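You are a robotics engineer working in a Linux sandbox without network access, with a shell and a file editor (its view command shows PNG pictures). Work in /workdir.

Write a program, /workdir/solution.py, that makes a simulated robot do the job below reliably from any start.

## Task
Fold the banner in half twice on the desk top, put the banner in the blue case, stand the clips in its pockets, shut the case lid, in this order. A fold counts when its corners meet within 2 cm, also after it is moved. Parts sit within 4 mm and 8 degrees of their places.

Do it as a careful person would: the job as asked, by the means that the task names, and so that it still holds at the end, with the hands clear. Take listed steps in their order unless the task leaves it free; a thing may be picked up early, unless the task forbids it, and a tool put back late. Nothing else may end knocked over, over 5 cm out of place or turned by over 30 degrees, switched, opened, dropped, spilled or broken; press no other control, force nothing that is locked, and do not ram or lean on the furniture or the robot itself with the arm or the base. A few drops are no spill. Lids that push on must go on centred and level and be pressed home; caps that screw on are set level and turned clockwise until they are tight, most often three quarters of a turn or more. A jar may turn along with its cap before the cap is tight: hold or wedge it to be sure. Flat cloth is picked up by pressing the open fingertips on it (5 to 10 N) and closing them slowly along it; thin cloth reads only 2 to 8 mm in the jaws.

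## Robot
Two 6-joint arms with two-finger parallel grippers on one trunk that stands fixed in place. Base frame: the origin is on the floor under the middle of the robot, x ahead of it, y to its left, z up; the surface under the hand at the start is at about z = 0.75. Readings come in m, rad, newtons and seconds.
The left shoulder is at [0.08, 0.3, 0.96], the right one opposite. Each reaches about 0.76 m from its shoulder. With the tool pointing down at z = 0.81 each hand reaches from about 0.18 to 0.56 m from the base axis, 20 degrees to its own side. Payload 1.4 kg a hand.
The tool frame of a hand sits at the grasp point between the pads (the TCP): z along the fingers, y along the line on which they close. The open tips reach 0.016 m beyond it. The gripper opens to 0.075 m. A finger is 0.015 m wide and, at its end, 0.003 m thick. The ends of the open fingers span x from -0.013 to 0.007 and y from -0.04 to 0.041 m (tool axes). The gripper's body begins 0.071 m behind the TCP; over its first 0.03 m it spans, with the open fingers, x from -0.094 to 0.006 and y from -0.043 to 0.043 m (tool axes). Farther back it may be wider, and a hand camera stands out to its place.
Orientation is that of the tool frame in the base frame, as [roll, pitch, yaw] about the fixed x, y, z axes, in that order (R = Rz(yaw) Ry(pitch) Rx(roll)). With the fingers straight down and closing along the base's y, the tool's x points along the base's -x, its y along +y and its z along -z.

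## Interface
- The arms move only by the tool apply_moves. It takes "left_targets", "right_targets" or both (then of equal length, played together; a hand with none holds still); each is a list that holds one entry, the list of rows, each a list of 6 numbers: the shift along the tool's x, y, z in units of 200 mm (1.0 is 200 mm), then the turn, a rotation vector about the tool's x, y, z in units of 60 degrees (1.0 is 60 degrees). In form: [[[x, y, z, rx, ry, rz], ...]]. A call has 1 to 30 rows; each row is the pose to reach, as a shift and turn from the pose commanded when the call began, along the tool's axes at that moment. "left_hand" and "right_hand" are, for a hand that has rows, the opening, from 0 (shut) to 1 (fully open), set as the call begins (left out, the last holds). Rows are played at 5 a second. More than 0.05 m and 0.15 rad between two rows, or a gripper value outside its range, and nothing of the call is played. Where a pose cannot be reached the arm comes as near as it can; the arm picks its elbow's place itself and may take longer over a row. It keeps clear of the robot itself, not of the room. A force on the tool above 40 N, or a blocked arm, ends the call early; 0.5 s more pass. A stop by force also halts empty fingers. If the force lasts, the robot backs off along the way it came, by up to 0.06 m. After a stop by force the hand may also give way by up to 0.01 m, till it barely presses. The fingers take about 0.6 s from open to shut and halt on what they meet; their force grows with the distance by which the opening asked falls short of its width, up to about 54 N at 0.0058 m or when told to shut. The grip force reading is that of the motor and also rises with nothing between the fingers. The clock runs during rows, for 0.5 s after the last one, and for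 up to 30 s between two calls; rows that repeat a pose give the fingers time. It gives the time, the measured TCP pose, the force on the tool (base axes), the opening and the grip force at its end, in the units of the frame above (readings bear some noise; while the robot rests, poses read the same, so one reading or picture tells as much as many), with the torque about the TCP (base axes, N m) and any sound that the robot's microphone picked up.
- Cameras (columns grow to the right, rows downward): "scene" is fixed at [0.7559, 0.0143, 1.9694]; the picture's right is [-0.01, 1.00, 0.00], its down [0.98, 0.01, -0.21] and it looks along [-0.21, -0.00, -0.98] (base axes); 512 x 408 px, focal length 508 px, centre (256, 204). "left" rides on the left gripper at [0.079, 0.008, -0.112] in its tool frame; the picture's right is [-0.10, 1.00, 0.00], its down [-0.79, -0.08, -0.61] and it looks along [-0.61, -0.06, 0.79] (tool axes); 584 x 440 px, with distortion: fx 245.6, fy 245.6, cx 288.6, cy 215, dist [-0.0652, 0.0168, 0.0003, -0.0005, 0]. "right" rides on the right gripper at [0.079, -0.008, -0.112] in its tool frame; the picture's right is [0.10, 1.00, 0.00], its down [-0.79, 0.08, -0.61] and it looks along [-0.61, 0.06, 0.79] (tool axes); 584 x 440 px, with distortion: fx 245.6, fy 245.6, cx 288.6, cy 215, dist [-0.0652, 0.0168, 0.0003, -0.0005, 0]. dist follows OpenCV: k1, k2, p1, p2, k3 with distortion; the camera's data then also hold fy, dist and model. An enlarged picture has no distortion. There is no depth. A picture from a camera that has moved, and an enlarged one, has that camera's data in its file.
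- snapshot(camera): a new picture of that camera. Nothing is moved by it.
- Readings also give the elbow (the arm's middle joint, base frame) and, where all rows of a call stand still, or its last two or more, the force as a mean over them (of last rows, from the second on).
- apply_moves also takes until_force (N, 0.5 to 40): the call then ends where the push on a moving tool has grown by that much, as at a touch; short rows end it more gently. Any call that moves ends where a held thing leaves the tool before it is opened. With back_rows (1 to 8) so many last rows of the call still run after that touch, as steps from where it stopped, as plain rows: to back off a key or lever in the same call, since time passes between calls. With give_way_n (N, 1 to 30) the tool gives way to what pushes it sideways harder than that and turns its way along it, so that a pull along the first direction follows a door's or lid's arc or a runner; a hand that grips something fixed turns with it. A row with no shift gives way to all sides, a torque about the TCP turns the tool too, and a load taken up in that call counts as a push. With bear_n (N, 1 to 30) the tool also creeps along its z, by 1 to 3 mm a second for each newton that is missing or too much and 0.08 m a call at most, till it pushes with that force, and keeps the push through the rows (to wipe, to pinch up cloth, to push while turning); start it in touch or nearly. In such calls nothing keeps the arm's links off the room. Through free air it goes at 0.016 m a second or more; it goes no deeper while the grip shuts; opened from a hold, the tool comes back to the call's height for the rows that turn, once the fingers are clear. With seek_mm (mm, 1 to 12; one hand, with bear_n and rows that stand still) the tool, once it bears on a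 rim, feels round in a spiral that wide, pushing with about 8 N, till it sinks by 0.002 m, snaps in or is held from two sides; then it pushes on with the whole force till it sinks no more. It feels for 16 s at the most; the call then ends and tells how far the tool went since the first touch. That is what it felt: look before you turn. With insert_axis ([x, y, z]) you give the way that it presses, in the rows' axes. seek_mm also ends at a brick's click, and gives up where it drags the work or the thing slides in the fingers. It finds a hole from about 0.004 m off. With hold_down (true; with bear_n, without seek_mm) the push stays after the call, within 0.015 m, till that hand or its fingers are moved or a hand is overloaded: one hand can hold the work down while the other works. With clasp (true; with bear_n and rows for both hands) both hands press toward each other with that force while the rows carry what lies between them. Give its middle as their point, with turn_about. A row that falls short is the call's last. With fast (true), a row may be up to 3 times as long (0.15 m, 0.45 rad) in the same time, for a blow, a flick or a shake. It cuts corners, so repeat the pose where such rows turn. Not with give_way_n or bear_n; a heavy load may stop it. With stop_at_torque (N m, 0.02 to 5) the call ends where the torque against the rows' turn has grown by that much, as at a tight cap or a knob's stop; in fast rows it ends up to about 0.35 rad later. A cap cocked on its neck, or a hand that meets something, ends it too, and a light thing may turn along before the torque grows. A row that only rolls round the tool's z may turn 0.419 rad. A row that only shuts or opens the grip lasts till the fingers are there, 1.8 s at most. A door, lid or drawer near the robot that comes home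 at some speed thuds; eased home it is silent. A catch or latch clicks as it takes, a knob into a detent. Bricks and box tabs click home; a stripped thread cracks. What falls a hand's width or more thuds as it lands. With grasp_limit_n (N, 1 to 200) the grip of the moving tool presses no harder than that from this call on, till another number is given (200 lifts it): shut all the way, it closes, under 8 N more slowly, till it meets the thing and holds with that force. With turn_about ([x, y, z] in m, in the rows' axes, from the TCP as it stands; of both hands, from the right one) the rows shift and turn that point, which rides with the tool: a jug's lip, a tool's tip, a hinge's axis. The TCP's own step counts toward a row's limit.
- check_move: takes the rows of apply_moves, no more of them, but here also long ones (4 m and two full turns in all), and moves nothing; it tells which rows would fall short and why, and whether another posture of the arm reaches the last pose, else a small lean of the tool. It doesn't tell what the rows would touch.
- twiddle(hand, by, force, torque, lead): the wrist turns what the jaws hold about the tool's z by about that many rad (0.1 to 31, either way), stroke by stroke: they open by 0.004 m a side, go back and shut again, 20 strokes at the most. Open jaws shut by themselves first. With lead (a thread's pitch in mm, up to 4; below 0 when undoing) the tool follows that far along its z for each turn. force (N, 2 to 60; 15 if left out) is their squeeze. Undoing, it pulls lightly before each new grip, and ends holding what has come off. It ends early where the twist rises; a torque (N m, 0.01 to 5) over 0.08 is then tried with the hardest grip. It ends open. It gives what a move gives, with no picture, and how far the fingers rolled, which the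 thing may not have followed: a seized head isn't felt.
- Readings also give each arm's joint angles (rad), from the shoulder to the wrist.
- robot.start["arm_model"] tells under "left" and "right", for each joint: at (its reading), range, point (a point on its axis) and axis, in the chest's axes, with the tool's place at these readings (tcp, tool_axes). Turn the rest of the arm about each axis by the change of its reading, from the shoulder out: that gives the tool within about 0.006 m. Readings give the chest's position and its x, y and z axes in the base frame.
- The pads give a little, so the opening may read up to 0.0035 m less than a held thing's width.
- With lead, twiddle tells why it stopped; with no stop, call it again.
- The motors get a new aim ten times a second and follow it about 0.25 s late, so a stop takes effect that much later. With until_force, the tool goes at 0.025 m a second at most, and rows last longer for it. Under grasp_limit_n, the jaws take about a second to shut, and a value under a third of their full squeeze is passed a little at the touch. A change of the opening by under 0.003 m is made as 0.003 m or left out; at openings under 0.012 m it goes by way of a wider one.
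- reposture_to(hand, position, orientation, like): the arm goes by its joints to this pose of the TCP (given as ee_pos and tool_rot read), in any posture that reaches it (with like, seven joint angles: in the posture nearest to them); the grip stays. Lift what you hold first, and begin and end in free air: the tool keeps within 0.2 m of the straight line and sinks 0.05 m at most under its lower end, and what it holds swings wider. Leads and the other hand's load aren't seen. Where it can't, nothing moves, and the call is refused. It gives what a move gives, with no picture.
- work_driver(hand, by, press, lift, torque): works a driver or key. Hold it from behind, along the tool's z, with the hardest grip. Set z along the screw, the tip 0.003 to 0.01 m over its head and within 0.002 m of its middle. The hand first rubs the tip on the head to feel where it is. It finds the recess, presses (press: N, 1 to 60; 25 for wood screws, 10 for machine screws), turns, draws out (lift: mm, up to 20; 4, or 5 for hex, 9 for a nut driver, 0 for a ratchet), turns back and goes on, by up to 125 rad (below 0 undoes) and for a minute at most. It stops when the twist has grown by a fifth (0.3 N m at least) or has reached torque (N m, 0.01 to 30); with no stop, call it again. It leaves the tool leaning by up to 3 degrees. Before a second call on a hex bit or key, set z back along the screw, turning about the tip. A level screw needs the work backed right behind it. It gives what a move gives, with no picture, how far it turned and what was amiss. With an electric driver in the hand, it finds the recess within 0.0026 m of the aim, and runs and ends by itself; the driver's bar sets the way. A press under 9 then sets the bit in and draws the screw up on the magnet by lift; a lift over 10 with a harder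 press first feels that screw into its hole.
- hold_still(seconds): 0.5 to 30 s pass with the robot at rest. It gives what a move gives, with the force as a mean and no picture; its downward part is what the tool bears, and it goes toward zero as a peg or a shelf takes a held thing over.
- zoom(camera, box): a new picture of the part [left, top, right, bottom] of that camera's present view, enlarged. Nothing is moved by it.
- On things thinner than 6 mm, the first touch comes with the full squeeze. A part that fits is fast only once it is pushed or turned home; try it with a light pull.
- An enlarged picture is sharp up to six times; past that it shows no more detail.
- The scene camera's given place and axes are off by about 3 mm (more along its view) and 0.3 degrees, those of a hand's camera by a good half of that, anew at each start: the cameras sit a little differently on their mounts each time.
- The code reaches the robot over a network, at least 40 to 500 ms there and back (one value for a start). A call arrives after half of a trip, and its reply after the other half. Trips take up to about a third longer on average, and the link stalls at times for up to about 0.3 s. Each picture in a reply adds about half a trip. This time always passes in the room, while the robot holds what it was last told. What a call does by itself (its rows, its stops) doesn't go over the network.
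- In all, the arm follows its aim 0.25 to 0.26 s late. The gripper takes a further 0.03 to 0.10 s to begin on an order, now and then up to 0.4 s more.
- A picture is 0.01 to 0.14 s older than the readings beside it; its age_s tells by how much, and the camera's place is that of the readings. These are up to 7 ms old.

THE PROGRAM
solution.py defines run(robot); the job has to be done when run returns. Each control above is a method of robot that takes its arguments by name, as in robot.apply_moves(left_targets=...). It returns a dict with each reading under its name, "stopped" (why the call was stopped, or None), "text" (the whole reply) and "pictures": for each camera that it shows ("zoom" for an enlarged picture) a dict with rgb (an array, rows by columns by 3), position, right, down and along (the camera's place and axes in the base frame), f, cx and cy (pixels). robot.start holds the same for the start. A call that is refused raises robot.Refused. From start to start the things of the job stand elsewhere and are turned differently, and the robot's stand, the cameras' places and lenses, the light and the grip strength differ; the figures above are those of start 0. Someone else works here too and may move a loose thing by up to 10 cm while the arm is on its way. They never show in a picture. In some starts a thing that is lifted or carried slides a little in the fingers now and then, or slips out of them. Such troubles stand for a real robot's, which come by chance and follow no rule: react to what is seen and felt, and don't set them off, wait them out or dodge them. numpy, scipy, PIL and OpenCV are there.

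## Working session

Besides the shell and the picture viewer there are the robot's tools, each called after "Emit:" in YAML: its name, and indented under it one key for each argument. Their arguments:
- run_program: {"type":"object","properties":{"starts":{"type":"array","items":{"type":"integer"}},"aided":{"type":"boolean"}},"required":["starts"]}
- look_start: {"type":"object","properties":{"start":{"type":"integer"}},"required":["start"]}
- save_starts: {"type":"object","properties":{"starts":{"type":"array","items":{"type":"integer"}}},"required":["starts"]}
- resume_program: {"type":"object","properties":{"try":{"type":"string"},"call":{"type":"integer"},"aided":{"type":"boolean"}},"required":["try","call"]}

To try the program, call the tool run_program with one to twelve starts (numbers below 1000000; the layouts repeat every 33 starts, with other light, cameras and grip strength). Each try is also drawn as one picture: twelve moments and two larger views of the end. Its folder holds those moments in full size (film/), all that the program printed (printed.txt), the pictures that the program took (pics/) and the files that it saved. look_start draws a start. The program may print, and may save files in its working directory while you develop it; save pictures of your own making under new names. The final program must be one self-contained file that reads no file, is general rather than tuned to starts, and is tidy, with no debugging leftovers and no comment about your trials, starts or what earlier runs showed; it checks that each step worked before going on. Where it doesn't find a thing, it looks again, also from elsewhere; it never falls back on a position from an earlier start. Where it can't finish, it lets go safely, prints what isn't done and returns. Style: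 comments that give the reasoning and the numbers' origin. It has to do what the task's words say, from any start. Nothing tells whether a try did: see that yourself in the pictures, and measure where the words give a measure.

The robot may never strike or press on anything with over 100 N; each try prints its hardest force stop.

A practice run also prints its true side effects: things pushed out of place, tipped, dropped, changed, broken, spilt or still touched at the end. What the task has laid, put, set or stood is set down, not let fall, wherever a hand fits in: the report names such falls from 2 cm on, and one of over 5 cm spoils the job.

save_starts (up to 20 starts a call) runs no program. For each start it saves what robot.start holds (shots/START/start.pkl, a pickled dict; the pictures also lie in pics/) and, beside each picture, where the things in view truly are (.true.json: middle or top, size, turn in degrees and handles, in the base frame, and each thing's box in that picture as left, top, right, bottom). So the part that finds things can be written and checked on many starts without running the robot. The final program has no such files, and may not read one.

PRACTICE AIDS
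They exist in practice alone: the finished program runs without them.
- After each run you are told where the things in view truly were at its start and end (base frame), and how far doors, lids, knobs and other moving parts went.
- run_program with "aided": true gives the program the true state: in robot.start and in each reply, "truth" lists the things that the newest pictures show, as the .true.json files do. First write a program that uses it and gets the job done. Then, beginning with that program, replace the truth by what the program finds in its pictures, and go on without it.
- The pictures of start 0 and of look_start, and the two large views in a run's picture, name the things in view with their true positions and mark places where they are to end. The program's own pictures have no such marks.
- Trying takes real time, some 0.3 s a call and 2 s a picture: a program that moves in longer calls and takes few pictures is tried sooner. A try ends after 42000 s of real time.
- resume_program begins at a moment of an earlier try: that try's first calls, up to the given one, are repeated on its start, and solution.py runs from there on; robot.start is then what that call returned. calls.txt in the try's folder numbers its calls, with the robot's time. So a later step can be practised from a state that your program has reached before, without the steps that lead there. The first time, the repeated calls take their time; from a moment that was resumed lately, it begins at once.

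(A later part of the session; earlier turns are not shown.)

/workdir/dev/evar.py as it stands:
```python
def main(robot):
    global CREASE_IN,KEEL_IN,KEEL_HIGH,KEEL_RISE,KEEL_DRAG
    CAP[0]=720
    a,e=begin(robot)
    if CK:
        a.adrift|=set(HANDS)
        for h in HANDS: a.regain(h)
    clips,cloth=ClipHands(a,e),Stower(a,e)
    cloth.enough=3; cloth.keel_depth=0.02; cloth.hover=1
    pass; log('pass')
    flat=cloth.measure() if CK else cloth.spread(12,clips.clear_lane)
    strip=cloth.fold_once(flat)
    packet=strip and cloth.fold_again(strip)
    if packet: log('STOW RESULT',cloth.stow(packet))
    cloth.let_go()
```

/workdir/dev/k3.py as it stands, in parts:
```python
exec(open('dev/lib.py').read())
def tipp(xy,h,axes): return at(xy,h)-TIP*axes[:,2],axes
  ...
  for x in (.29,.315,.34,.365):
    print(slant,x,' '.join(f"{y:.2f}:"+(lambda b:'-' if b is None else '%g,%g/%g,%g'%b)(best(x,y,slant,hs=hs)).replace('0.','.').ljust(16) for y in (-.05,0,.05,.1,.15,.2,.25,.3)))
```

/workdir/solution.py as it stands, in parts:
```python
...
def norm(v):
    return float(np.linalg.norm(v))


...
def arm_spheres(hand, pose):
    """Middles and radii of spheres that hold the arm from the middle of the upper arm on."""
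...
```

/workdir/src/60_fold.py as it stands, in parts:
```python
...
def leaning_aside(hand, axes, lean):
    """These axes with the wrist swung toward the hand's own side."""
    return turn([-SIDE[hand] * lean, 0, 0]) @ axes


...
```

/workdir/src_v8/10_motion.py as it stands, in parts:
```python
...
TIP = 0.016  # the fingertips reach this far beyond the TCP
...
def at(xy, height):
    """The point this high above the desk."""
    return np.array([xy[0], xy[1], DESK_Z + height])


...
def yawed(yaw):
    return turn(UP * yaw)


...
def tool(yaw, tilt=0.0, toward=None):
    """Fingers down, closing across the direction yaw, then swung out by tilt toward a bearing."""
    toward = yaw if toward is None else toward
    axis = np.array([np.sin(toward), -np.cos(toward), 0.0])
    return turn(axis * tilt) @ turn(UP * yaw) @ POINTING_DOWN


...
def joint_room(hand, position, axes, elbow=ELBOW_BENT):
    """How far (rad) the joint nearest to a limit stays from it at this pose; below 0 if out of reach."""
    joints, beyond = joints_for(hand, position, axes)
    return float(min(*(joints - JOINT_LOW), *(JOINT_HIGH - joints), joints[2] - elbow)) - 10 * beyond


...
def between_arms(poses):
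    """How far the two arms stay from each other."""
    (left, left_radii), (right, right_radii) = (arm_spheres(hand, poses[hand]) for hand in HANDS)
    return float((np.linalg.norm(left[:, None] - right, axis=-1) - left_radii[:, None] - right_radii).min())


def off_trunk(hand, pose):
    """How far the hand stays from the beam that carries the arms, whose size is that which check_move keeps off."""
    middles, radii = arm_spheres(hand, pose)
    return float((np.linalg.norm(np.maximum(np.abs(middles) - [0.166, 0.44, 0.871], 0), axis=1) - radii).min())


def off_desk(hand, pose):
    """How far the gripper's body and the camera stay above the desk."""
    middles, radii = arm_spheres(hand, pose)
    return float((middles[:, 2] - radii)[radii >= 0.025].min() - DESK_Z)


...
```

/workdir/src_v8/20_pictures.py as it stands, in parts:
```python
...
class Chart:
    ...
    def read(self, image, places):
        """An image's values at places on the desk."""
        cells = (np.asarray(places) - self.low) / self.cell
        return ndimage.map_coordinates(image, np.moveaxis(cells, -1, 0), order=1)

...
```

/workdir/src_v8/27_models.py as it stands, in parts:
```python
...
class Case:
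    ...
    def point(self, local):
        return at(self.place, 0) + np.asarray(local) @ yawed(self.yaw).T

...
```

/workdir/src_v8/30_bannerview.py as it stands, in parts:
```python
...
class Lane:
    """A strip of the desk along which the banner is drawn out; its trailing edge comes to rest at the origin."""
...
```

```bash
cd /workdir; cat src/70_clips.py src/80_lid.py
```

```text
# ---------------------------------------------------------------------------------------------
# The clips
# ---------------------------------------------------------------------------------------------

CLIP_GRIP_HEIGHT = 0.016  # of the fingertips over the clip's foot: they stay above the pockets' frame
CLIP_HOVER = 0.045  # from here the hand camera sees all of the clip past the fingers
CLIP_PACE = 0.25  # a clip that slips out at this speed is too slow to topple
# A pocket leaves 1.2 mm a side and the arm hits a place to about 2 mm, so the clip goes in leaning, one corner first.
# Across and along the pocket: the lean, how far from the far walls the corner enters, how far past them the hand aims.
POCKET_LEAN, POCKET_ENTRY, POCKET_OVER = np.array([0.2, 0.16]), 0.005, np.array([0.007, 0.01])
POCKET_PRESS = 0.003  # the hand aims this far under what the clip rides on


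class Hold:
    """A way for a hand to hold a clip: the hand's yaw and tilt, and the clip's yaw against the hand's."""

    def __init__(self, hand, yaw, tilt, twist, opening):
        self.hand, self.yaw, self.tilt, self.twist, self.opening = hand, yaw, tilt, twist, opening
        self.high = 0.0  # how much higher than planned the fingers took it

    def pose(self, place, yaw, rise=0.0):
        """The hand's pose when the held clip stands at a place. Tilted fingers reach a little past its middle."""
        axes = tool(yaw, self.tilt)
        past, lower = (0.006 * self.tilt, 0.004) if self.tilt else (-0.003, 0.0)
        return at(place + past * heading(yaw), CLIP_GRIP_HEIGHT - lower + rise) - TIP * axes[:, 2], axes


class PocketView:
    """A pocket and the held clip as one picture shows both, so that the errors of arm and camera drop out.

    The seat is the shift of the clip's foot from the TCP and its turn, in the tool's axes.
    """

    def __init__(self, floor, axes, seat):
        self.floor, self.axes, self.seat = floor, axes, seat

    def foot(self, pose):
        """Where the clip's foot is against the pocket's floor when the hand has this pose."""
        return (pose[0] + pose[1] @ self.seat[:3] - self.floor) @ self.axes

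    def pose(self, yaw, shift, height, lean=(0, 0)):
        """The hand's pose with the clip's foot this far from the pocket's floor, and its top leaning that way."""
        axes = self.axes @ turn(np.append(across(lean), 0)) @ tool(yaw) @ turn(-self.seat[3:])
        return self.floor + self.axes @ np.append(shift, height) - axes @ self.seat[:3], axes


class ClipHands(Crew):
    """Picks clips up, moves them about the desk and stands them in the pockets."""

    def __init__(self, arms, eyes):
        super().__init__(arms, eyes)
        self.others, self.outline = [], np.zeros((0, 2))  # the clips and the banner that a hand has to keep off

    def survey(self, count):
        """The clips on the desk; if the scene camera shows fewer than so many, the hands' cameras look too."""
        self.park()
        clips = self.eyes.clips()
        for camera in self.other_views() if len(clips) < count else ():
            clips += [new for new in self.eyes.clips(camera)
                      if new.match > 0.6 and all(norm(new.place - clip.place) > 0.035 for clip in clips)]
            if len(clips) >= count:
                break
        return clips

    def room(self, hand, pose, opening):
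        """How far fingers, gripper and camera stay from the case and from what lies on the desk, taken as 35 mm high."""
        fingers = [[x, side * (opening / 2 + 0.006), 0.008, 0.007] for side in (-1, 1) for x in (-0.008, 0.003)]
        spheres = np.vstack([fingers, HAND_SPHERES[[0, 1, 2, 3, 8, 9]]])
        middles = pose[0] + spheres[:, :3] @ pose[1].T
        things = np.vstack([self.outline] + [other.solid().edges()[0][:, :2] for other in self.others])
        level = np.linalg.norm(middles[:, None, :2] - things, axis=-1).min(1, initial=1)
        gaps = np.hypot(level, np.maximum(middles[:, 2] - DESK_Z - 0.035, 0)) - spheres[:, 3]
        return min(gaps.min(), self.case.clearance(hand, pose), off_trunk(hand, pose))

    def hold_for(self, hand, clip, then=None):
        """The best way to take a clip, with which the hand can also stand it at the place then; None if there is none.

        The right hand takes it as the pockets need it: upright and across its width.
        """
        out, best, least = outward(hand, clip.place), None, np.inf
        ways = product(range(4), (0, -0.25, 0.25, -0.5, 0.5), np.arange(0, 0.91, 0.1))
        for quarter, off, tilt in ways if hand == "left" else product((0, 2), [0], [0]):
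            yaw = out + wrap(clip.yaw + quarter * np.pi / 2 + off - out)
            cost = 1.2 * (quarter % 2) + 4 * abs(off) + 2 * tilt + 0.3 * abs(yaw - out)
            if cost > least or abs(yaw - out) > MOST_TWIST:
                continue
            width = 2 * (CLIP_HALF[0] * abs(np.sin(yaw - clip.yaw)) + CLIP_HALF[1] * abs(np.cos(yaw - clip.yaw)))
            hold = Hold(hand, yaw, tilt, quarter * np.pi / 2, width + (0.01 if clip.foot > 0 else 0.018))
            poses = [hold.pose(clip.place, yaw)] + ([] if then is None else [hold.pose(then, outward(hand, then))])
            if min(joint_room(hand, *pose, elbow=0) for pose in poses) > 0.05:
                cost += 200 * max(0.0, 0.008 - self.room(hand, poses[0], hold.opening)) - 4 * min(joint_room(hand, *poses[0]) - 0.1, 0)
                if cost < least:
                    best, least = hold, cost
        return best

    def sight(self, hand, clip):
        """The clip nearest to an expected one as the hand's camera shows it, or None."""
        camera = self.eyes.from_hand(hand)
        patches = [patch for patch in orange_patches(camera) if norm(patch[0] - clip.place) < 0.15]
        if not patches:
            return None
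        seen = fit_clip(camera, *min(patches, key=lambda patch: norm(patch[0] - clip.place)), clip.foot, 0.005)
        log('sight', hand[0], mm(seen.place - clip.place), round(np.degrees(seen.yaw)), 'foot', mm(seen.foot), round(seen.match, 2))
        return seen if seen.match > 0.45 else None

    def pick(self, hand, clip, then=None):
        """Returns the hold, or None if the clip wasn't got. It may have been moved meanwhile, so the hand looks first."""
        arms = self.arms
        for _ in range(3):
            self.others = [other for other in self.others if norm(other.place - clip.place) > 0.022]
            hold = self.hold_for(hand, clip, then)
            if hold is None:
                return None
            self.travel({hand: within_reach(hand, hold.pose(clip.place, hold.yaw, CLIP_HOVER))}, {hand: hold.opening}, wait=1)
            seen = self.sight(hand, clip)
            if seen is None:
                return None
            turned = wrap(seen.yaw - clip.yaw, np.pi)
            if norm(seen.place - clip.place) < 0.02 and abs(turned) < 0.25:
                break
            clip = Clip(*seen.place, seen.yaw, clip.foot)
        else:
            return None
        hold.yaw += turned
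        arms.go(hand, within_reach(hand, hold.pose(seen.place, hold.yaw, seen.foot + 0.025)), speed=0.1, wait=1)
        lag = (arms.aim[hand][0] - arms.pose(hand)[0])[:2]
        arms.go(hand, hold.pose(seen.place + lag, hold.yaw, seen.foot), speed=0.06)
        log('pick', hand[0], mm(seen.place), 'yaw', round(np.degrees(hold.yaw)), 'tilt', round(hold.tilt, 1), 'twist', round(hold.twist, 1), 'off', mm(arms.pose(hand)[0] - hold.pose(seen.place, hold.yaw, seen.foot)[0]))
        arms.grip({hand: 0.0}, grasp_limit_n=30)
        hold.high = arms.pose(hand)[0][2] - hold.pose(seen.place, hold.yaw, seen.foot)[0][2]
        log('gap', arms.gap(hand))
        if self.has_clip(hand):
            return hold
        arms.grip({hand: hold.opening})
        return None

    def has_clip(self, hand):
        return 0.019 < self.arms.gap(hand) < 0.05

    def put(self, hold, place, yaw):
        """Stand the held clip on the desk, with the hand at the given yaw. Returns whether it came along."""
        arms, hand = self.arms, hold.hand
        if self.travel({hand: within_reach(hand, hold.pose(place, yaw, 0.02))}, height=0.09, pace=CLIP_PACE):
            arms.grip({hand: 0.0})
        if not self.has_clip(hand):
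            return False
        # Aiming a little into the desk, the soft arm makes sure that the clip stands before the fingers open.
        arms.go(hand, within_reach(hand, hold.pose(place, yaw, 0.012)), hold.pose(place, yaw, hold.high - 0.005), speed=[0.15, 0.05])
        log('put', hand[0], mm(place), 'off', mm(arms.pose(hand)[0] - hold.pose(place, yaw, hold.high)[0]), arms.state[hand + '_force'])
        arms.grip({hand: hold.opening})
        arms.go(hand, within_reach(hand, hold.pose(place, yaw, 0.04)), speed=0.12)
        return True

    def clear_lane(self):
        """Move the clips that stand where the banner has to be spread into a row at the desk top's left end."""
        side, moved = self.eyes.first_case.place[1], False
        for _ in range(8):
            clips = self.survey(len(POCKET_YS))
            self.outline = self.eyes.banner().line[::5]
            inside = [clip for clip in clips if clip.place[1] < side + 0.72
                      and (clip.place[0] < self.edge + 0.4 or np.linalg.norm(self.outline - clip.place, axis=1).min(initial=1) < 0.05)]
            if not inside:
                break
            clip = max(inside, key=lambda clip: clip.place[1] - clip.place[0])
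            self.others = [other for other in clips if other is not clip]
            spots = [np.array([self.edge + x, side + y]) for y in (0.785, 0.86) for x in np.arange(0.045, 0.34, 0.01)]
            spot = next(spot for spot in spots if all(norm(spot - other.place) > 0.068 for other in self.others))
            hold = self.pick("left", clip, spot)
            if hold:
                self.put(hold, spot, outward("left", spot))
            moved = True
        self.outline = self.outline[:0]
        return moved

    def set_out(self, hold):
        """Stand the held clip where the right hand can take it upright. Returns it, or None if it was lost."""
        best, least = None, np.inf
        for x, y in product(np.arange(0.05, 0.3, 0.02), np.arange(0.21, 0.6, 0.02)):
            place = np.array([self.edge + x, self.case.place[1] + y])
            cost = max(norm(place - ARM_ROOT["right"]) - 0.42, 0) * 20 + norm(place - ARM_ROOT[hold.hand])
            if cost < least and all(norm(place - other.place) > 0.085 for other in self.others):
                # Its length is to point toward the right arm, as far as the hand's yaw allows.
                out = outward(hold.hand, place)
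                yaw = out + np.clip(wrap(outward("right", place) + hold.twist - out, np.pi), hold.tilt - 1.3, 1.3 - hold.tilt)
                pose = hold.pose(place, yaw)
                if joint_room(hold.hand, *pose) > 0.1 and self.room(hold.hand, pose, hold.opening) > 0.01:
                    best, least = (place, yaw), cost
        return Clip(*best[0], best[1] - hold.twist) if self.put(hold, *best) else None

    def view_pocket(self, pocket, seat):
        """What the right hand's camera shows of a pocket and the held clip, or None."""
        camera, (point, axes) = self.eyes.from_hand("right"), self.arms.pose("right")
        case = self.eyes.case_from("right", camera)
        if case is None:
            return None
        screen = CASE_BODY.placed(*case).as_screen()
        seat, _, match = fit_edges(lambda v: (CLIP.placed(point + axes @ v[:3], axes @ turn(v[3:]) @ POINTING_DOWN) + screen, camera),
                                   seat, [0.003, 0.002, 0.002, 0.01, 0.04, 0.01], orangeness(camera.rgb), (14, 7, 4, 3), camera.hidden)
        view = PocketView(case[0] + case[1] @ [POCKET_X, pocket, CASE_FLOOR], case[1], seat)
        log('  seat', (seat[:3] * 1000).round(1), np.degrees(seat[3:]).round(1), round(match, 2), 'off', mm(view.foot((point, axes))))
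        dbg_pocket(self, pocket)
        return view if match > 0.35 else None

    def insert(self, hold, pocket, yaw):
        """Stand the clip that the right hand holds in a pocket; yaw is the hand's against the case. Returns whether it is in."""
        arms = self.arms
        seat = np.array([-0.003, 0, TIP + CLIP_GRIP_HEIGHT + hold.high, 0, 0, 0])
        above = self.case.point([POCKET_X, pocket, seat[2] + CASE_RIM + 0.012]), tool(self.case.yaw + yaw)
        if self.travel({"right": above}, height=0.095, wait=1, pace=CLIP_PACE):
            return False
        view = self.view_pocket(pocket, seat)
        # Leaning away from the case's near wall and toward its middle keeps the fingers off the walls.
        way, half = np.array([1.0, -np.sign(pocket)]), np.array(CLIP_HALF[::-1])
        lean, entry, over = POCKET_LEAN * way, -POCKET_ENTRY * way, POCKET_OVER * way
        # The foot's heights at which the low corner is on the floor, level with the frame, and the high edges rest on the frame.
        down = half @ POCKET_LEAN
        level = down + FRAME_TOP - CASE_FLOOR
        deep, shallow = np.sort(level - (half + POCKET_HALF - POCKET_ENTRY) * POCKET_LEAN)
        # The low corner dips in; sliding on, it meets the pocket's two walls, and the high edges slip off the frame.
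        steps = [(entry, shallow, lean), ([over[0], entry[1]], deep, lean), (over * [0.7, 1], deep - 0.002, lean),
                 (0.0012 * way, down, lean), (0 * way, 0, 0 * lean)]
        for attempt in range(4):
            if view is None:
                return False
            if attempt:
                arms.go("right", view.pose(yaw, [0, 0], level + 0.015), speed=0.06)
            arms.go("right", view.pose(yaw, entry, level + 0.012, lean), view.pose(yaw, entry, level + 0.005, lean), speed=0.04, wait=1)
            view = self.view_pocket(pocket, view.seat)
            if view is None:
                return False
            lag = arms.aim["right"][0] - arms.pose("right")[0]
            for shift, height, leaning in steps:
                point, axes = view.pose(yaw, shift, height - POCKET_PRESS, leaning)
                if arms.go("right", (point + lag, axes), speed=0.025):
                    break
            log('  in', mm(view.foot(arms.pose("right"))), arms.state['right_force'])
            if self.has_clip("right") and view.foot(arms.pose("right"))[2] < 0.004:
                arms.grip({"right": 0.031})
                arms.go("right", raised(arms.aim["right"], 0.05), speed=0.08)
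                dbg_seated(self, pocket)
                return True
        return False

    def stand_clips(self):
        """Each clip goes from the left hand over the desk to the right one, which alone reaches all pockets."""
        for _ in range(12):
            self.park()
            self.locate_case()
            filled, astray = self.eyes.clips_at_case()
            # The hand faces the way that its wrist turns most easily, and has the filled pockets behind it.
            side = 1 if outward("right", self.case.point([POCKET_X, 0, 0])) > self.case.yaw else -1
            empty = [pocket for pocket in POCKET_YS[::side] if pocket not in filled]
            if not empty:
                return
            self.others = astray or self.survey(len(empty))
            if not self.others:
                raise Trouble("a clip is not to be seen")
            clip = min(self.others, key=lambda clip: norm(clip.place - ARM_ROOT["right"]))
            if not astray and norm(clip.place - ARM_ROOT["right"]) > 0.46:
                hold = self.pick("left", min(self.others, key=lambda clip: norm(clip.place - ARM_ROOT["left"])))
                clip = hold and self.set_out(hold)
                self.park()
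            hold = clip and self.pick("right", clip)
            if hold and not self.insert(hold, empty[0], side * np.pi / 2) and self.has_clip("right"):
                self.set_out(hold)
        raise Trouble("not all clips would go into the pockets")
# ---------------------------------------------------------------------------------------------
# The lid
# ---------------------------------------------------------------------------------------------

TAB_GRIP = 0.273  # from the hinge; the fingertips, 12 mm past this, then miss the lid's edge as the tab swings round
MOST_PRESS = 36  # newtons, just under the arm's own force stop


class LidHand(Crew):
    """Takes the tab by its sides, so that it can pivot between the pads, and eases the lid down."""

    def on_tab(self, angle, shift, back=0.0):
        """The right hand's pose with the ends of its pads on the tab, drawn back along the fingers by so much."""
        tab = Case(*self.case.place, self.case.yaw, angle).on_lid(TAB_GRIP) + shift
        for tilt in np.arange(0.7 * min(angle, 1.0), 1.5, 0.02):
            axes = tool(self.case.yaw, tilt)
            point = tab - axes @ [-0.003, 0, 0.004]
            if joint_room("right", point, axes) > 0.12:
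                break
        return point - back * axes[:, 2], axes

    def tab_in(self, camera, angle):
        """The shift from its expected place at which a picture shows the tab's end, with the lid at this angle; or None."""
        case, near = Case(*self.case.place, self.case.yaw, angle), np.zeros(camera.rgb.shape[:2], np.uint8)
        corners = product((LID_LENGTH - 0.015, TAB_END + 0.03), (-2 * TAB_HALF, 2 * TAB_HALF))
        fill_hull(near, camera.pixels([case.on_lid(*corner) for corner in corners]))
        red, blue, _ = tints(camera.rgb)
        # Red over blue measures under 0.4 on the desk and, as it shines, 0.7 to 1.7 on the tab, which fills a sixth of this patch.
        near = (near > 0) & ~camera.hidden
        least = max(0.5, 0.7 * np.percentile(np.append((red - blue)[near], 0), 92))
        orange = cv2.morphologyEx((near & (red - blue > least)).astype(np.uint8), cv2.MORPH_OPEN, disc(1))
        if orange.sum() < 50:
            return None
        hinge = case.on_lid(0)
        radial, sideways, normal = (case.on_lid(*step) - hinge for step in np.eye(3))
        rays = camera.rays(np.argwhere(orange)[:, ::-1])
        points = camera.position - hinge + rays * ((hinge - camera.position) @ normal / (rays @ normal))[:, None]
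        sides, end = np.percentile(points @ sideways, [1, 99]), np.percentile(points @ radial, 98)
        log('tab', mm(sides), mm(end))
        return sides.mean() * sideways + (end - TAB_END) * radial if abs(np.ptp(sides) - 2 * TAB_HALF) < 0.012 else None

    def take_tab(self):
        """The open fingers leave 7 mm on each side of the tab, so the hand comes to rest and looks twice on its way in.

        Returns the tab's shift if the fingers have it, else None.
        """
        arms, lid, shift = self.arms, self.case.lid, np.zeros(3)
        self.travel({"right": self.on_tab(lid, shift, 0.07)}, {"right": FULL_GAP}, wait=3)
        for back in (0.035, 0.03):
            shift = self.tab_in(self.eyes.from_hand("right"), lid)
            if shift is None:
                return None
            arms.go("right", self.on_tab(lid, shift, back), speed=0.08, wait=1)
            arms.settle(["right"], 0.0015, 3)
        stopped = arms.go("right", self.on_tab(lid, shift), speed=0.05, wait=1)
        dbg_lid(self, 'at tab', shift)
        if not stopped and norm(arms.pose("right")[0] - arms.aim["right"][0]) < 0.009:
            arms.grip({"right": 0.0}, grasp_limit_n=25)
        return shift if TAB_HALF < arms.gap("right") < 2 * TAB_HALF + 0.006 else None

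    def lower(self):
        arms, shift = self.arms, self.take_tab()
        if shift is not None:
            path = [self.on_tab(share * self.case.lid + 0.04, share * shift) for share in np.linspace(1, 0, 19)[1:]]
            arms.go("right", *path, speed=[0.13] * 16 + [0.08] * 2)
            dbg_lid(self, 'down', shift)
        arms.grip({"right": FULL_GAP})
        point, axes = arms.aim["right"]
        arms.go("right", within_reach("right", (point - 0.05 * axes[:, 2], axes)), speed=0.12)

    def press(self, shift):
        """Press the lid home, within the case's outline so that the case doesn't tip. Returns whether it is home."""
        arms, clicks = self.arms, self.arms.clicks
        spot, axes = self.case.point([0.015 - CASE_HALF, 0, HINGE[2] + 0.002 + TIP]) + shift, tool(self.case.yaw)
        self.travel({"right": (spot + UP * 0.04, axes)}, {"right": 0.0}, wait=2)
        for depth in np.arange(0, 0.1, 0.008):
            stopped = arms.go("right", (spot - UP * depth, axes), speed=0.03)
            log('lid press', mm(depth), mm(arms.pose("right")[0] - spot), arms.state['right_force'], arms.clicks)
            if stopped or arms.clicks > clicks or arms.state["right_force"][2] > MOST_PRESS - 5:
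                break
        # Resting on its catch, the lid's edge stands 12 mm higher than when it is home.
        home = arms.clicks > clicks or arms.pose("right")[0][2] < spot[2] + 0.003
        arms.go("right", (spot + UP * 0.05, axes), speed=0.1)
        return home

    def lid_down(self):
        """The tab's shift if the lid is down, which it shows by lying before the case; else None."""
        self.park()
        shift = self.tab_in(self.eyes.scene(self.case.point(box_corners([-0.2, -0.15, 0], [0.15, 0.15, 0.05]))), 0.0)
        # With the lid up, the clips show next to that place.
        return shift if shift is not None and norm(shift) < 0.02 else None

    def shut_lid(self):
        for _ in range(5):
            clicks, shift = self.arms.clicks, self.lid_down()
            if shift is None:
                guesses = [Case(*self.case.place, self.case.yaw, np.radians(angle)) for angle in (85, 95, 105)]
                if not self.eyes.check_case(*guesses):
                    self.locate_case()
                self.lower()
                shift = self.lid_down()
            if shift is not None:
                self.case.lid = 0.0
                if (self.arms.clicks > clicks or self.press(shift)) and self.lid_down() is not None:
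                    return
        raise Trouble("the lid would not shut")
```

```bash
cd /workdir; cp -r src src_v9; cat dev/lib.py; cat dev/v.sh dev/b.sh; cat dev/mock.py; cat > dev/k4.py <<'EOF'
exec(open('dev/lib.py').read())
import time
def tipp(xy,h,axes): return at(xy,h)-TIP*axes[:,2],axes
def best(x,y,slant,inset=.016):
    lane=Lane([x,y],slant); out=[]
    takes=[]
    for tr,ln in product((0,.15,.3,.45,.6),(0,.1,.2,.3,.4,.5,.6)):
        ax=yawed(slant)@leaning_aside('right',tool(0,tr),ln)
        Rs=[tipp(lane.point(inset),h+.007*abs(ax[2,0])+.03*abs(ax[2,1]),ax) for h in (-.01,.04)]
        if min(joint_room('right',*R) for R in Rs)>.08 and off_trunk('right',Rs[0])>.015: takes.append((3*ln+.5*tr,tr,ln))
    if not takes: return 'x'
    for tl in (-.3,-.15,0,.15,.3,.45):
        Ls=[tipp(lane.point(.139),h,tool(slant,tl)) for h in (0,.04,-.02)]
        if min(joint_room('left',*L) for L in Ls)<.08: continue
        Ls=[tipp(lane.point(.139),h,tool(slant,tl)) for h in (0,.04,.1)]
        for tr,ln in product((0,.15,.3,.45,.6,.75,.9),(0,.15,.3,.45,.6,.75,.9)):
            c=ln+abs(tl)+.3*tr
            if out and c>=min(out)[0]: continue
            ax=yawed(slant)@leaning_aside('right',tool(0,tr),ln)
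            R=tipp(lane.point(inset),.012,ax)
            if joint_room('right',*R)<.08 or off_trunk('right',R)<.018 or off_desk('right',R)<.008: continue
            room=min(between_arms({'left':L,'right':R}) for L in Ls)
            if room>.027: out.append((c,tl,tr,ln))
    return ('%g,%g'%min(takes)[1:]+'|'+('%g/%g,%g'%min(out)[1:] if out else '-')).replace('0.','.')
for slant in (0,.25):
  for x in (.265,.29,.315,.34,.365,.39):
    print(slant,x,' '.join(f"{y:.2f}:"+best(x,y,slant).ljust(20) for y in (-.05,0,.05,.1,.15,.2,.25,.3)))
EOF
python3 dev/k4.py
```

```text
import glob,json,pickle,os,sys
exec(''.join(open(f).read() for f in sorted(glob.glob('/workdir/src/*.py')))+open('/workdir/dev/dbg.py').read())
np.set_printoptions(precision=4,suppress=True,linewidth=200)
def log(*x): print(*x)
def load(png):
    d=json.load(open(png[:-4]+'.json')); d['rgb']=cv2.imread(png)[...,::-1].copy(); c=Camera(d); c.hidden=np.zeros(c.rgb.shape[:2],bool); return c
#!/bin/bash
# v.sh template "python statements" ck
cd /workdir; python3 - "$1" "$2" <<'P'
import sys
open('dev/evar.py','w').write(open(f'dev/{sys.argv[1]}.tpl').read().replace('VARIANT',sys.argv[2]+f'; log({sys.argv[2]!r})'))
P
dev/r.sh evar ${3-runs/031_start7/ck_flat.pkl}
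#!/bin/bash
cd /workdir; cat src/*.py dev/dbg.py dev/$1.py > solution.py; python3 -m py_compile solution.py && echo built
"""kinematic mock: python3 dev/mock.py START  (runs solution.py)"""
import sys,os,pickle,json,time
os.environ["OMP_NUM_THREADS"]=os.environ["OPENBLAS_NUM_THREADS"]="1"
os.makedirs('/tmp/mock',exist_ok=True)
exec(open('/workdir/solution.py').read())
np.set_printoptions(precision=3,suppress=True,linewidth=200)
class Mock:
    class Refused(Exception): pass
    def __init__(s,n,clipsonly=False):
        s.start=pickle.load(open(f'/workdir/shots/{n}/start.pkl','rb'))
        T=json.load(open(f'/workdir/shots/{n}/pics/000_scene.true.json'))['things']; s.start['truth']=T
        l=[x for x in T if x['name']=='case lid'][0]; s.case=Case(l['pivot'][0]-.131,l['pivot'][1],0)
        s.clips=[[np.array([*x['centre'][:2],.75]),yawed(np.radians(x['yaw']))] for x in T if 'clip' in x['name']]
        s.cmd={h:(np.array(s.start[h+'_ee_pos']),Rotation.from_euler('xyz',s.start[h+'_tool_rot']).as_matrix()) for h in HANDS}
        s.q={h:joints_for(h,*s.cmd[h])[0] for h in HANDS}; s.gap={h:.075 for h in HANDS}; s.held={}; s.t=0
        s.cam={}
        for h in HANDS:
            p=s.start['pictures'][h]; o,R=s.cmd[h]; s.cam[h]=(R.T@(np.array(p['position'])-o),[R.T@np.array(p[k]) for k in('right','down','along')])
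        s.o=s.case.place+[-.175,0]; s.stage=0; s.minclear=1
        s.polys=[[(.12,.47),(.18,.48),(.25,.53),(.33,.5),(.33,.38),(.2,.4),(.17,.45)],[(.12,.24),(.17,.3),(.15,.5),(.07,.5),(.06,.32)],
                 [(.26,.2),(.26,.68),(.03,.53),(.08,.44),(.03,.36)],[(.04,.19),(.3,.22),(.3,.56),(.04,.59)],[(.04,.19),(.34,.19),(.34,.59),(.04,.59)],[(.04,.19),(.19,.19),(.19,.59),(.04,.59)],[(.04,.19),(.19,.19),(.19,.39),(.04,.39)],[(.13,-.1),(.28,-.1),(.28,.1),(.13,.1)]]
    def lp(s,P): return np.array([s.lane.point(*p) for p in P])
    def stripes(s):
        return []
    def poly(s):
        if s.stage==0: return np.array(s.polys[0])+s.o
        if s.stage==1: return pose_for(s.holder,s.q[s.holder])[0][:2]+SIDE[s.holder]*np.array([(0,-.36),(.06,-.26),(.04,-.12),(-.04,-.12),(-.06,-.26)])
        if s.stage==2: return s.lp([(.24,-.25),(.24,.25),(0,.085),(.06,0),(0,-.085)])
        if s.stage==3: return s.lp([(0,-.209),(.255,-.209),(.255,.209),(0,.209)])
        if s.stage==4: return s.lp([(0,-.21),(.147,-.21),(.147,.21),(0,.21)])
        if s.stage==5: return s.lp([(0,-.074),(.205,-.074),(.205,.074),(0,.074)])
        return np.array([(.131,-.1),(.281,-.1),(.281,.1),(.131,.1)])+s.o
    def state(s):
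        r=dict(time=round(s.t,1),stopped=None,text='',pictures={})
        for h in HANDS:
            p,R=pose_for(h,s.q[h]); r.update({h+'_ee_pos':p.tolist(),h+'_tool_rot':Rotation.from_matrix(R).as_euler('xyz').tolist(),h+'_finger_gap':s.gap[h],h+'_force':[0,0,0],h+'_joint angles':[0]*7,h+'_elbow':arm_spheres(h,(p,R))[0][0].tolist()})
        return r
    def reposture_to(s,hand,position,orientation,like=None):
        s.cmd[hand]=(np.array(position),Rotation.from_euler('xyz',orientation).as_matrix()); s.q[hand]=joints_for(hand,*s.cmd[hand])[0]; s.t+=1; return s.state()
    def hold_still(s,seconds): s.t+=seconds; return s.state()
    def apply_moves(s,**k):
        n=0; track={}
        for h in HANDS:
            p,R=pose_for(h,s.q[h])
            if h+'_hand' in k and k[h+'_hand']*.075>0.001 and h not in s.held: s.gap[h]=k[h+'_hand']*.075
            if h+'_hand' in k:
                assert h+'_targets' in k
                g=k[h+'_hand']*.075
                if g==0 and s.gap[h]>0.001 and h not in s.held:
                    near=[c for c in s.clips if norm(c[0]+[0,0,.025]-p)<.03]
                    if near: c=near[0]; s.held[h]=(c,R.T@(c[0]-p),R.T@c[1]); s.gap[h]=.024
                    elif p[2]<.79: s.held[h]='cloth'; s.gap[h]=.002; s.stage+= s.stage in(0,5)
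                    elif norm(p-s.case.on_lid(.27))<.02: s.held[h]='lid'; s.gap[h]=.06
                    else: s.gap[h]=0
                elif g>0:
                    s.held.pop(h,None)
                    s.gap[h]=g
            if h+'_targets' in k:
                rows=np.array(k[h+'_targets'][0]); assert 1<=len(rows)<=30 and n in(0,len(rows)); n=len(rows); o,A=s.cmd[h]; last=(o,A)
                for r in rows:
                    pose=(o+A@r[:3]*.2,A@turn(r[3:]*np.pi/3))
                    if stride(last,pose)>(.15 if k.get('fast') else .05): raise s.Refused('row too long')
                    last=pose; q=joints_for(h,*pose)[0]; s.q[h]=np.clip(s.q[h],q-JOINT_DRAG/.8,q+JOINT_DRAG/.8); now=pose_for(h,s.q[h])
                    if s.held.get(h)=='lid': v=s.case.local(now[0])-HINGE; s.case.lid=np.arctan2(v[2],-v[0]); s.case.lid*=s.case.lid>.15
                    c=s.case.clearance(h,now,False)
                    if c<0.01 and s.held.get(h)!='lid' and s.case.lid>1: log('MOCK near lid',h,round(c,3),now[0].round(3))
                    low=arm_spheres(h,now); z=(low[0][:,2]-low[1])[[5,6,7,8,9,14,15]].min()
                    if z<.75: log('MOCK low',h,round(z,3))
                    bb=np.linalg.norm(np.maximum(np.abs(low[0]-[0,0,.45])-[.163,.44,.4],0),axis=1)-low[1]
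                    if bb.min()<0.005: log('MOCK beam',h,round(bb.min(),3),bb.argmin())
                    track.setdefault(h,[]).append(now)
                s.cmd[h]=last
                if isinstance(s.held.get(h),tuple): c,dp,dR=s.held[h]; p,R=pose_for(h,s.q[h]); c[0],c[1]=p+R@dp,R@dR; c[0][2]=max(c[0][2],.754 if norm(p[:2]-s.case.place)<.16 else .75)
        D=[between_arms({h:track[h][i] if h in track else pose_for(h,s.q[h]) for h in HANDS}) for i in range(n)]
        if min(D)<0.005: log('MOCK arms near',round(min(D),3),np.argmin(D),n)
        s.t+=.2*n+.7; return s.state()
    def render(s,pic,shape):
        pic=dict(pic,rgb=np.zeros(shape+(3,),np.uint8)); c=Camera(pic)
        px=np.stack(np.meshgrid(np.arange(shape[1]),np.arange(shape[0])),-1).reshape(-1,2); rays=c.rays(px)
        rgb=np.tile([150.,135,110],(len(px),1)); depth=np.full(len(px),np.inf)
        cs=s.case.solid()
        if s.stage>=6: k=np.flatnonzero((cs.paints==1)&(abs(cs.halves[:,1]-POCKET_HALF[1])<1e-4)); cs.middles[k,2]-=.0075
        parts=[(cs,[(150,150,160),(50,95,190)])]+[(CLIP.placed(*k),[0,(210,110,45)]) for k in s.clips]
        parts.append((Solid.of([([-.28,-.025,-.002],[-.258,.025,.002],1)],.01).placed(s.case.point(HINGE),turn([0,s.case.lid,0])),[0,(210,110,45)]))
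        for so,col in parts:
            P=c.pixels(so.edges()[0]); m=((px>P.min(0)-9)&(px<P.max(0)+9)).all(1); i=np.flatnonzero(m)
            if len(i)==0: continue
            pa,d=so.trace(c.position,rays[i]); hit=d<depth[i]
            for v in (0,1): rgb[i[hit&(pa==v)]]=col[v]
            depth[i[hit]]=d[hit]
        m=np.zeros(shape,np.uint8); P=s.poly(); P=np.vstack([np.linspace(a,b,9) for a,b in zip(P,np.roll(P,-1,0))]); cv2.fillPoly(m,[(c.pixels([at(p,.003) for p in P])*8).round().astype(np.int32)],1,shift=3)
        rgb[(m.ravel()>0)&((depth==np.inf)|(s.stage>=6))]=(85,50,140)
        for P in s.stripes():
            m=np.zeros(shape,np.uint8); P=s.lp(P); P=np.vstack([np.linspace(a,b,9) for a,b in zip(P,np.roll(P,-1,0))]); cv2.fillPoly(m,[(c.pixels([at(p,.003) for p in P])*8).round().astype(np.int32)],1,shift=3)
            rgb[(m.ravel()>0)&(depth==np.inf)]=(170,160,190)
        pic['rgb']=cv2.GaussianBlur(rgb.reshape(shape+(3,)),(0,0),.7).astype(np.uint8); return pic
    def reply(s,k,pic):
        s.t+=.2; P=s.poly()
        return dict(time=round(s.t,1),pictures={k:pic},stopped=None,text='',truth=[dict(name='banner',own_corners=[at(p,0.004).round(3).tolist() for p in (P[[0,0,3,3]] if s.stage==4 else P[[0]*4] if s.stage>=5 else P[[0,2,7,9]] if len(P)==10 else P[:4])],lies_open=0,top_z=0)]+[dict(name='clip',centre=c[0].round(4).tolist(),yaw=round(np.degrees(bearing(c[1][:,0]))),tilt=0) for c in s.clips])
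    def snapshot(s,camera):
        pic=dict(s.start['pictures'][camera])
        if camera!='scene':
            p,R=pose_for(camera,s.q[camera]); o,ax=s.cam[camera]; pic.update(position=p+R@o,right=R@ax[0],down=R@ax[1],along=R@ax[2])
        return s.reply(camera,s.render(pic,pic['rgb'].shape[:2]))
    def zoom(s,camera,box):
        p=dict(s.start['pictures']['scene']); k=min(512/(box[2]-box[0]),408/(box[3]-box[1]))
        p['f']*=k; p['cx']=(p['cx']-box[0])*k; p['cy']=(p['cy']-box[1])*k
        if 'fy' in p: p['fy']*=k
        return s.reply('zoom',s.render(p,(int(k*(box[3]-box[1])),int(k*(box[2]-box[0])))))
_sp=ClothHands.span; ClothHands.span=lambda s:min(_sp(s),(0.39 if M.tails<2 else 0.475) if M.stage<2 else 0.38)
_ly=Spreader.lay; _tt=Spreader.take_tail; _bl=Folder.best_lane; _rl=Folder.release
def ly(s,grasp):
    r=_ly(s,grasp)
    if r: M.lane=r; M.stage=min(M.stage+1,3); log('MOCK stage',M.stage,'lane',mm(M.lane.origin-M.o),round(M.lane.slant,2))
    return r
def tt(s,h): M.holder=h; M.tails+=1; return _tt(s,h)
def bl(s,*k): r=_bl(s,*k); M.next=r[0] or M.next; return r
def rl(s,ways,opening=0.06):
    _rl(s,ways,opening)
    if opening==0.04 and M.folding: M.lane=M.next; M.stage+=1
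Spreader.lay=ly; Spreader.take_tail=tt; Folder.best_lane=bl; Folder.release=rl; _fo=Folder.fold_once; Folder.fold_once=lambda s,k:setattr(M,'folding',1) or _fo(s,k); Mock.tails=Mock.passes=Mock.folding=0; Mock.holder='left'
n=int(sys.argv[1]); os.makedirs(f'/tmp/mock/{n}',exist_ok=True); os.chdir(f'/tmp/mock/{n}'); os.system('rm -f log.txt view*')
M=Mock(n); M.lane=Lane(M.o+[.04,.44],0.0); M.stage=int(sys.argv[2]) if len(sys.argv)>2 else 0
cv2.setNumThreads(1)
if os.environ.get('CLOTH'): ClipHands.stand_clips=ClipHands.clear_lane=LidHand.shut_lid=lambda s:None
run(M); print(open('log.txt').read() if os.path.exists('log.txt') else '')
0 0.265 -0.05:x                    0.00:x                    0.05:x                    0.10:x                    0.15:x                    0.20:x                    0.25:x                    0.30:x                   
0 0.29 -0.05:0,0|-                0.00:0,0|-                0.05:0,0|-                0.10:0,0|-                0.15:.15,0|-              0.20:.15,.2|-             0.25:.15,.4|-             0.30:.15,.6|-            
0 0.315 -0.05:0,0|-                0.00:0,0|-                0.05:0,0|-                0.10:0,0|-                0.15:.3,0|-               0.20:.3,.2|-              0.25:.3,.4|-              0.30:.3,.6|-             
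0 0.34 -0.05:0,0|-                0.00:0,0|-                0.05:0,0|-                0.10:.15,0|-              0.15:.45,0|-              0.20:.6,.1|-.15/.75,.45   0.25:.6,.3|-.15/.75,.45   0.30:.6,.5|-.15/.6,.6    
0 0.365 -0.05:0,0|-                0.00:0,0|-                0.05:0,0|-                0.10:.15,0|-              0.15:.45,0|-              0.20:.6,.1|-              0.25:.45,.4|-             0.30:.45,.6|-            
0 0.39 -0.05:0,0|-                0.00:0,0|-                0.05:.15,0|-              0.10:.3,0|-               0.15:.6,0|-               0.20:.6,.2|-              0.25:.6,.4|-              0.30:.6,.6|-             
0.25 0.265 -0.05:0,.1|-               0.00:0,.1|-               0.05:0,.1|-               0.10:0,.1|-               0.15:0,.1|-               0.20:0,.4|-               0.25:0,.6|-               0.30:x                   
0.25 0.29 -0.05:0,0|-                0.00:0,0|-                0.05:0,0|-.3/.3,.75       0.10:0,0|-.3/.3,.75       0.15:.15,.1|-.3/.3,.75    0.20:.15,.3|-.3/.3,.75    0.25:.15,.5|-.3/.3,.75    0.30:.3,.6|-.3/.3,.75    
0.25 0.315 -0.05:0,0|-                0.00:0,0|-                0.05:0,0|-.15/.45,.9      0.10:.15,0|-.15/.45,.9    0.15:.3,0|-.3/.45,.3      0.20:.45,.1|-.3/.45,.45   0.25:.45,.3|-.3/.45,.45   0.30:.45,.6|-.3/.45,.6   
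0.25 0.34 -0.05:0,0|-                0.00:0,0|-                0.05:0,0|-                0.10:.15,0|-.15/.75,0     0.15:.3,0|-.15/.75,0      0.20:.6,0|-.15/.75,0      0.25:.6,.3|-.15/.75,.15   0.30:.6,.5|-.15/.75,.45  
0.25 0.365 -0.05:0,0|-                0.00:0,0|-                0.05:0,0|-                0.10:.3,0|-               0.15:.45,0|-              0.20:.6,.1|-              0.25:.6,.3|-.15/.6,.6     0.30:.6,.6|-             
0.25 0.39 -0.05:0,0|-                0.00:0,0|-                0.05:.15,0|-              0.10:.3,0|-               0.15:.45,0|-              0.20:.6,.1|-              0.25:.6,.4|-              0.30:x                   
```

```bash
cd /workdir; grep -n "KEEL_" runs/038_start7/solution.py | head -8; tail -n +9 runs/038_start7/log.txt | cut -c1-220 | head -70; cat > dev/k5.py <<'EOF'
exec(open('dev/lib.py').read())
import time
def pose(hand,lane,ahead,tr,ln,h,op):
    ax=yawed(lane.slant)@leaning_aside(hand,tool(0,tr),ln)
    return at(lane.point(ahead),h+.007*abs(ax[2,0])+op/2*abs(ax[2,1]))-TIP*ax[:,2],ax
def ok(hand,p): return joint_room(hand,*p)>.08 and off_trunk(hand,p)>.018 and off_desk(hand,p)>.008
def apart(a,b): return (np.linalg.norm(a[0][:,None]-b[0],axis=-1)-a[1][:,None]-b[1]).min()
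def best(x,y,slant,inset=.018):
    lane=Lane([x,y],slant)
    takes=[(3*ln+.5*tr,tr,ln) for tr,ln in product((0,.15,.3,.45,.6,.75),(0,.15,.3,.45,.6)) if all(ok('right',pose('right',lane,inset,tr,ln,h,.06)) for h in (-.005,.04))]
    if not takes: return 'x'
    R=[(2*ln+.4*tr,tr,ln,arm_spheres('right',p)) for tr,ln in product((0,.15,.3,.45,.6,.75),(0,.15,.3,.45,.6)) for p in [pose('right',lane,inset,tr,ln,.008,0)] if ok('right',p)]
    L=[(ln+.5*abs(tr),tr,ln,[arm_spheres('left',p) for p in ps]) for tr,ln in product((-.3,-.15,0,.15,.3),(0,.15,.3,.45,.6,.75)) for ps in [[pose('left',lane,.137,tr,ln,h,o) for h,o in ((.005,0),(.03,.045),(.09,.045))]] if all(ok('left',p) for p in ps[:2])]
    out=next((f'{l[1]:g},{l[2]:g}/{r[1]:g},{r[2]:g}' for l,r in sorted(product(L,R),key=lambda k:k[0][0]+k[1][0]) if all(apart(s,r[3])>.025 for s in l[3])),'-')
    return ('%g,%g'%min(takes)[1:]+'|'+out).replace('0.','.')
t=time.time()
for slant in (0,.25):
  for x in (.275,.29,.315,.34,.365,.39):
    print(slant,x,' '.join(f"{y:.2f}:"+best(x,y,slant).ljust(23) for y in (-.05,0,.05,.1,.15,.2,.25,.3)))
print(time.time()-t)
EOF
python3 dev/k5.py
```

```text
1851:KEEL_IN, KEEL_OPEN, KEEL_HIGH, KEEL_RISE = 0.02, 0.06, 0.015, 0.005
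1852:KEEL_DRAG = 0.008  # drawn this far by the middle of its crease, the strip's halves swing back and raise a ridge between them
1864:        self.pinch, self.tilt, self.place = pinch, tilt, strip.point(KEEL_IN)
1865:        self.held = pinch.anchor + KEEL_DRAG * strip.ahead
1871:        return at(self.held, KEEL_HIGH) - TIP * axes[:, 2], axes
1873:    def taking(self, height, opening=KEEL_OPEN):
1966:        if self.travel({"right": keel.taking(0.04)}, {"right": KEEL_OPEN}, 0.11, wait=1):
1977:        height += lag + KEEL_RISE
[317.0|243] sheet [324,167] 0.0 w 416 d [146,146,146,147,145] ext [149,418] corners [('6', 89), ('3', 89)] A 0.061
[317.0|243] FOLD1 true 7 top-bottom l,r ['[5,5,0]', '[-3,3,0]'] [[1,203,1],[6,208,1],[7,-209,1],[4,-206,1]]
[317.0|243] checkpoint fold1 406
[317.0|248] plan [469,167] 0 [344,167] 0.3 [-0.75, 0.29] [375,209] -1.35 1.7
[337.1|397] pinch l [477,167] ang 180 yaw 0 tilt 0.0 askew 90  press -0,1,-1 shut -6,1,-2 up -1,0,24 gap 0.0017
[337.1|404]   keel pleat [[17,194,1],[20,200,1],[30,-197,1],[28,-195,1]] [0.0017, 0.0403]
[340.4|432]   keel drawn [[16,193,1],[19,200,1],[29,-196,1],[28,-194,1]] [0.0017, 0.0403]
[345.2|478]    hover [-1,0,-1]
[346.8|489]    floor 14 [-2,-3,-2]
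[347.7|497]    floor 9 [0,1,2]
[348.7|506]    floor 4 [1,1,5]
[349.7|514]    floor -1 [2,3,10]
[354.7|561]    risen [0,-1,-1]
[358.9|601]    shut [0,0,3]
[358.9|605]   keel taken [[7,182,1],[8,186,1],[27,-193,1],[26,-191,1]] [0.0017, 0.0033]
[369.6|709]    still [[-10,-40,-206],[3,-36,-213],[4,-37,-213],[15,-42,-202]] span 126
[382.3|837]    down [[-179,-55,-14],[-182,-54,-16],[-179,-55,-16],[-172,-57,-16]] span 116
[389.8|888] sheet [394,206] -1.43 w 148 d [201,206,210,210,211] ext [211,151] corners [('2', 88), ('3', 91)] A 0.03
[389.8|888] FOLD2 true 11 [[4,-71,3],[1,-70,1],[4,-71,1],[11,-72,1]]
[389.8|888] checkpoint fold2 450
[389.8|892] case [430,-315] [ -0.3 104.8] 0.93
[389.8|892] STOW ('[424,-2]', 0)
[403.1|963] pinch r [424,-2] ang 180 yaw 8 tilt 0.0 askew 0  press -2,1,6 shut 29,-10,6 up 28,-3,19 gap 0.003
[403.1|973]    lifted [[16,-29,-25],[16,-28,-25],[16,-28,-25],[16,-29,-25]] [8,3,8,4]
[410.8|1051]    over [[25,-76,-23],[26,-69,-24],[26,-69,-24],[26,-69,-24]] [68,2,1,67]
[418.9|1110] case [430,-315] [ -0.3 104.8] 0.94
[418.9|1112] STOWED x [-47,122] y [-99,108]
[418.9|1112] FOLD3 true 67 [[409,-257,19],[416,-192,6],[415,-193,6],[416,-193,5]]
[418.9|1112] checkpoint fold3 470
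[418.9|1112] STOW RESULT True
0 0.275 -0.05:0,0|0,.6/0,.6           0.00:0,0|-.3,.45/0,.6        0.05:0,0|-.3,.3/0,.6         0.10:0,0|-.3,.3/0,.6         0.15:0,.15|-.3,.45/0,.45     0.20:0,.3|-.3,.45/0,.45      0.25:0,.45|-.3,.45/0,.45     0.30:x                      
0 0.29 -0.05:0,0|-.15,.6/.15,.45     0.00:0,0|-.3,.6/.15,.3       0.05:0,0|-.3,.6/.15,.3       0.10:0,0|-.3,.6/.15,.3       0.15:.15,0|-.3,.6/.15,.3     0.20:0,.3|-.3,.6/.15,.3      0.25:.15,.45|-.3,.45/.15,.45 0.30:.15,.6|-.3,.3/.15,.6   
0 0.315 -0.05:0,0|-.15,.6/.3,.3       0.00:0,0|-.15,.6/.3,.3       0.05:0,0|-.15,.6/.3,.3       0.10:0,0|-.3,.6/.3,.15       0.15:.3,0|-.3,.45/.3,.3      0.20:.15,.3|-.3,.15/.3,.45   0.25:.15,.45|-.3,0/.3,.6     0.30:.3,.6|-.3,.15/.3,.6    
0 0.34 -0.05:0,0|0,.75/.75,0         0.00:0,0|-.15,.6/.6,0        0.05:0,0|-.15,.45/.75,0      0.10:.15,0|-.15,.45/.75,0    0.15:.45,0|-.15,.3/.75,0     0.20:.75,0|-.15,.3/.75,.15   0.25:.6,.3|-.15,.3/.75,.3    0.30:.75,.45|0,.3/.75,.45   
0 0.365 -0.05:0,0|0,.75/.75,0         0.00:0,0|0,.75/.75,0         0.05:0,0|0,.75/.75,0         0.10:.3,0|0,.75/.75,0        0.15:.45,0|0,.75/.75,0       0.20:.6,.15|0,.75/.75,0      0.25:.75,.3|0,.45/.75,.3     0.30:.6,.6|0,.3/.6,.6       
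0 0.39 -0.05:0,0|.15,.75/.75,.3      0.00:0,0|0,.75/.75,0         0.05:.15,0|0,.75/.75,0       0.10:.3,0|0,.75/.75,0        0.15:.6,0|0,.75/.75,0        0.20:.6,.15|0,.45/.75,.3     0.25:.75,.3|0,.3/.75,.45     0.30:.6,.6|0,.3/.6,.6       
0.25 0.275 -0.05:0,0|-.3,.45/.15,.45     0.00:0,0|-.3,.45/.15,.45     0.05:0,0|-.3,.45/.15,.45     0.10:0,0|-.3,.45/.15,.45     0.15:0,.15|-.3,.45/.15,.45   0.20:0,.45|-.3,.45/.15,.45   0.25:.15,.45|-.3,.45/.15,.45 0.30:x                      
0.25 0.29 -0.05:0,0|-.3,.6/.15,.3       0.00:0,0|-.3,.6/.15,.3       0.05:0,0|-.3,.6/.15,.3       0.10:0,0|-.3,.6/.15,.3       0.15:.15,.15|-.3,.6/.15,.3   0.20:.15,.3|-.3,.6/.15,.3    0.25:.15,.6|-.3,0/.3,.6      0.30:.3,.6|-.3,0/.3,.6      
0.25 0.315 -0.05:0,0|-.3,.6/.45,0        0.00:0,0|-.3,.3/.45,.15      0.05:0,0|-.3,.3/.45,.15      0.10:.15,0|-.3,.3/.45,.15    0.15:.3,0|-.3,.45/.45,0      0.20:.45,.15|-.3,.15/.45,.15 0.25:.45,.3|-.3,.15/.45,.3   0.30:.45,.6|-.3,0/.45,.6    
0.25 0.34 -0.05:0,0|-.15,.45/.75,0      0.00:0,0|-.15,.3/.75,0       0.05:0,0|-.15,.15/.75,0      0.10:.15,0|-.15,0/.75,0      0.15:.45,0|-.15,0/.75,0      0.20:.6,0|-.15,0/.75,0       0.25:.75,.15|-.15,0/.75,.15  0.30:.75,.45|-.15,0/.75,.45 
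0.25 0.365 -0.05:0,0|-.15,.6/.6,0        0.00:0,0|-.15,.45/.75,0      0.05:0,0|-.15,.3/.75,0       0.10:.3,0|-.15,.15/.75,0     0.15:.45,0|-.15,.15/.75,0    0.20:.75,0|-.15,.3/.75,0     0.25:.75,.15|-.15,.3/.75,.15 0.30:.75,.45|-.15,.15/.75,.45
0.25 0.39 -0.05:0,0|0,.75/.75,0         0.00:0,0|-.15,.6/.6,0        0.05:.15,0|-.15,.6/.6,0      0.10:.3,0|-.15,.45/.75,0     0.15:.45,0|-.15,.45/.75,0    0.20:.75,0|-.15,.6/.75,0     0.25:.75,.3|0,.45/.75,.3     0.30:.75,.6|0,.3/.75,.6     
4.724260091781616
```

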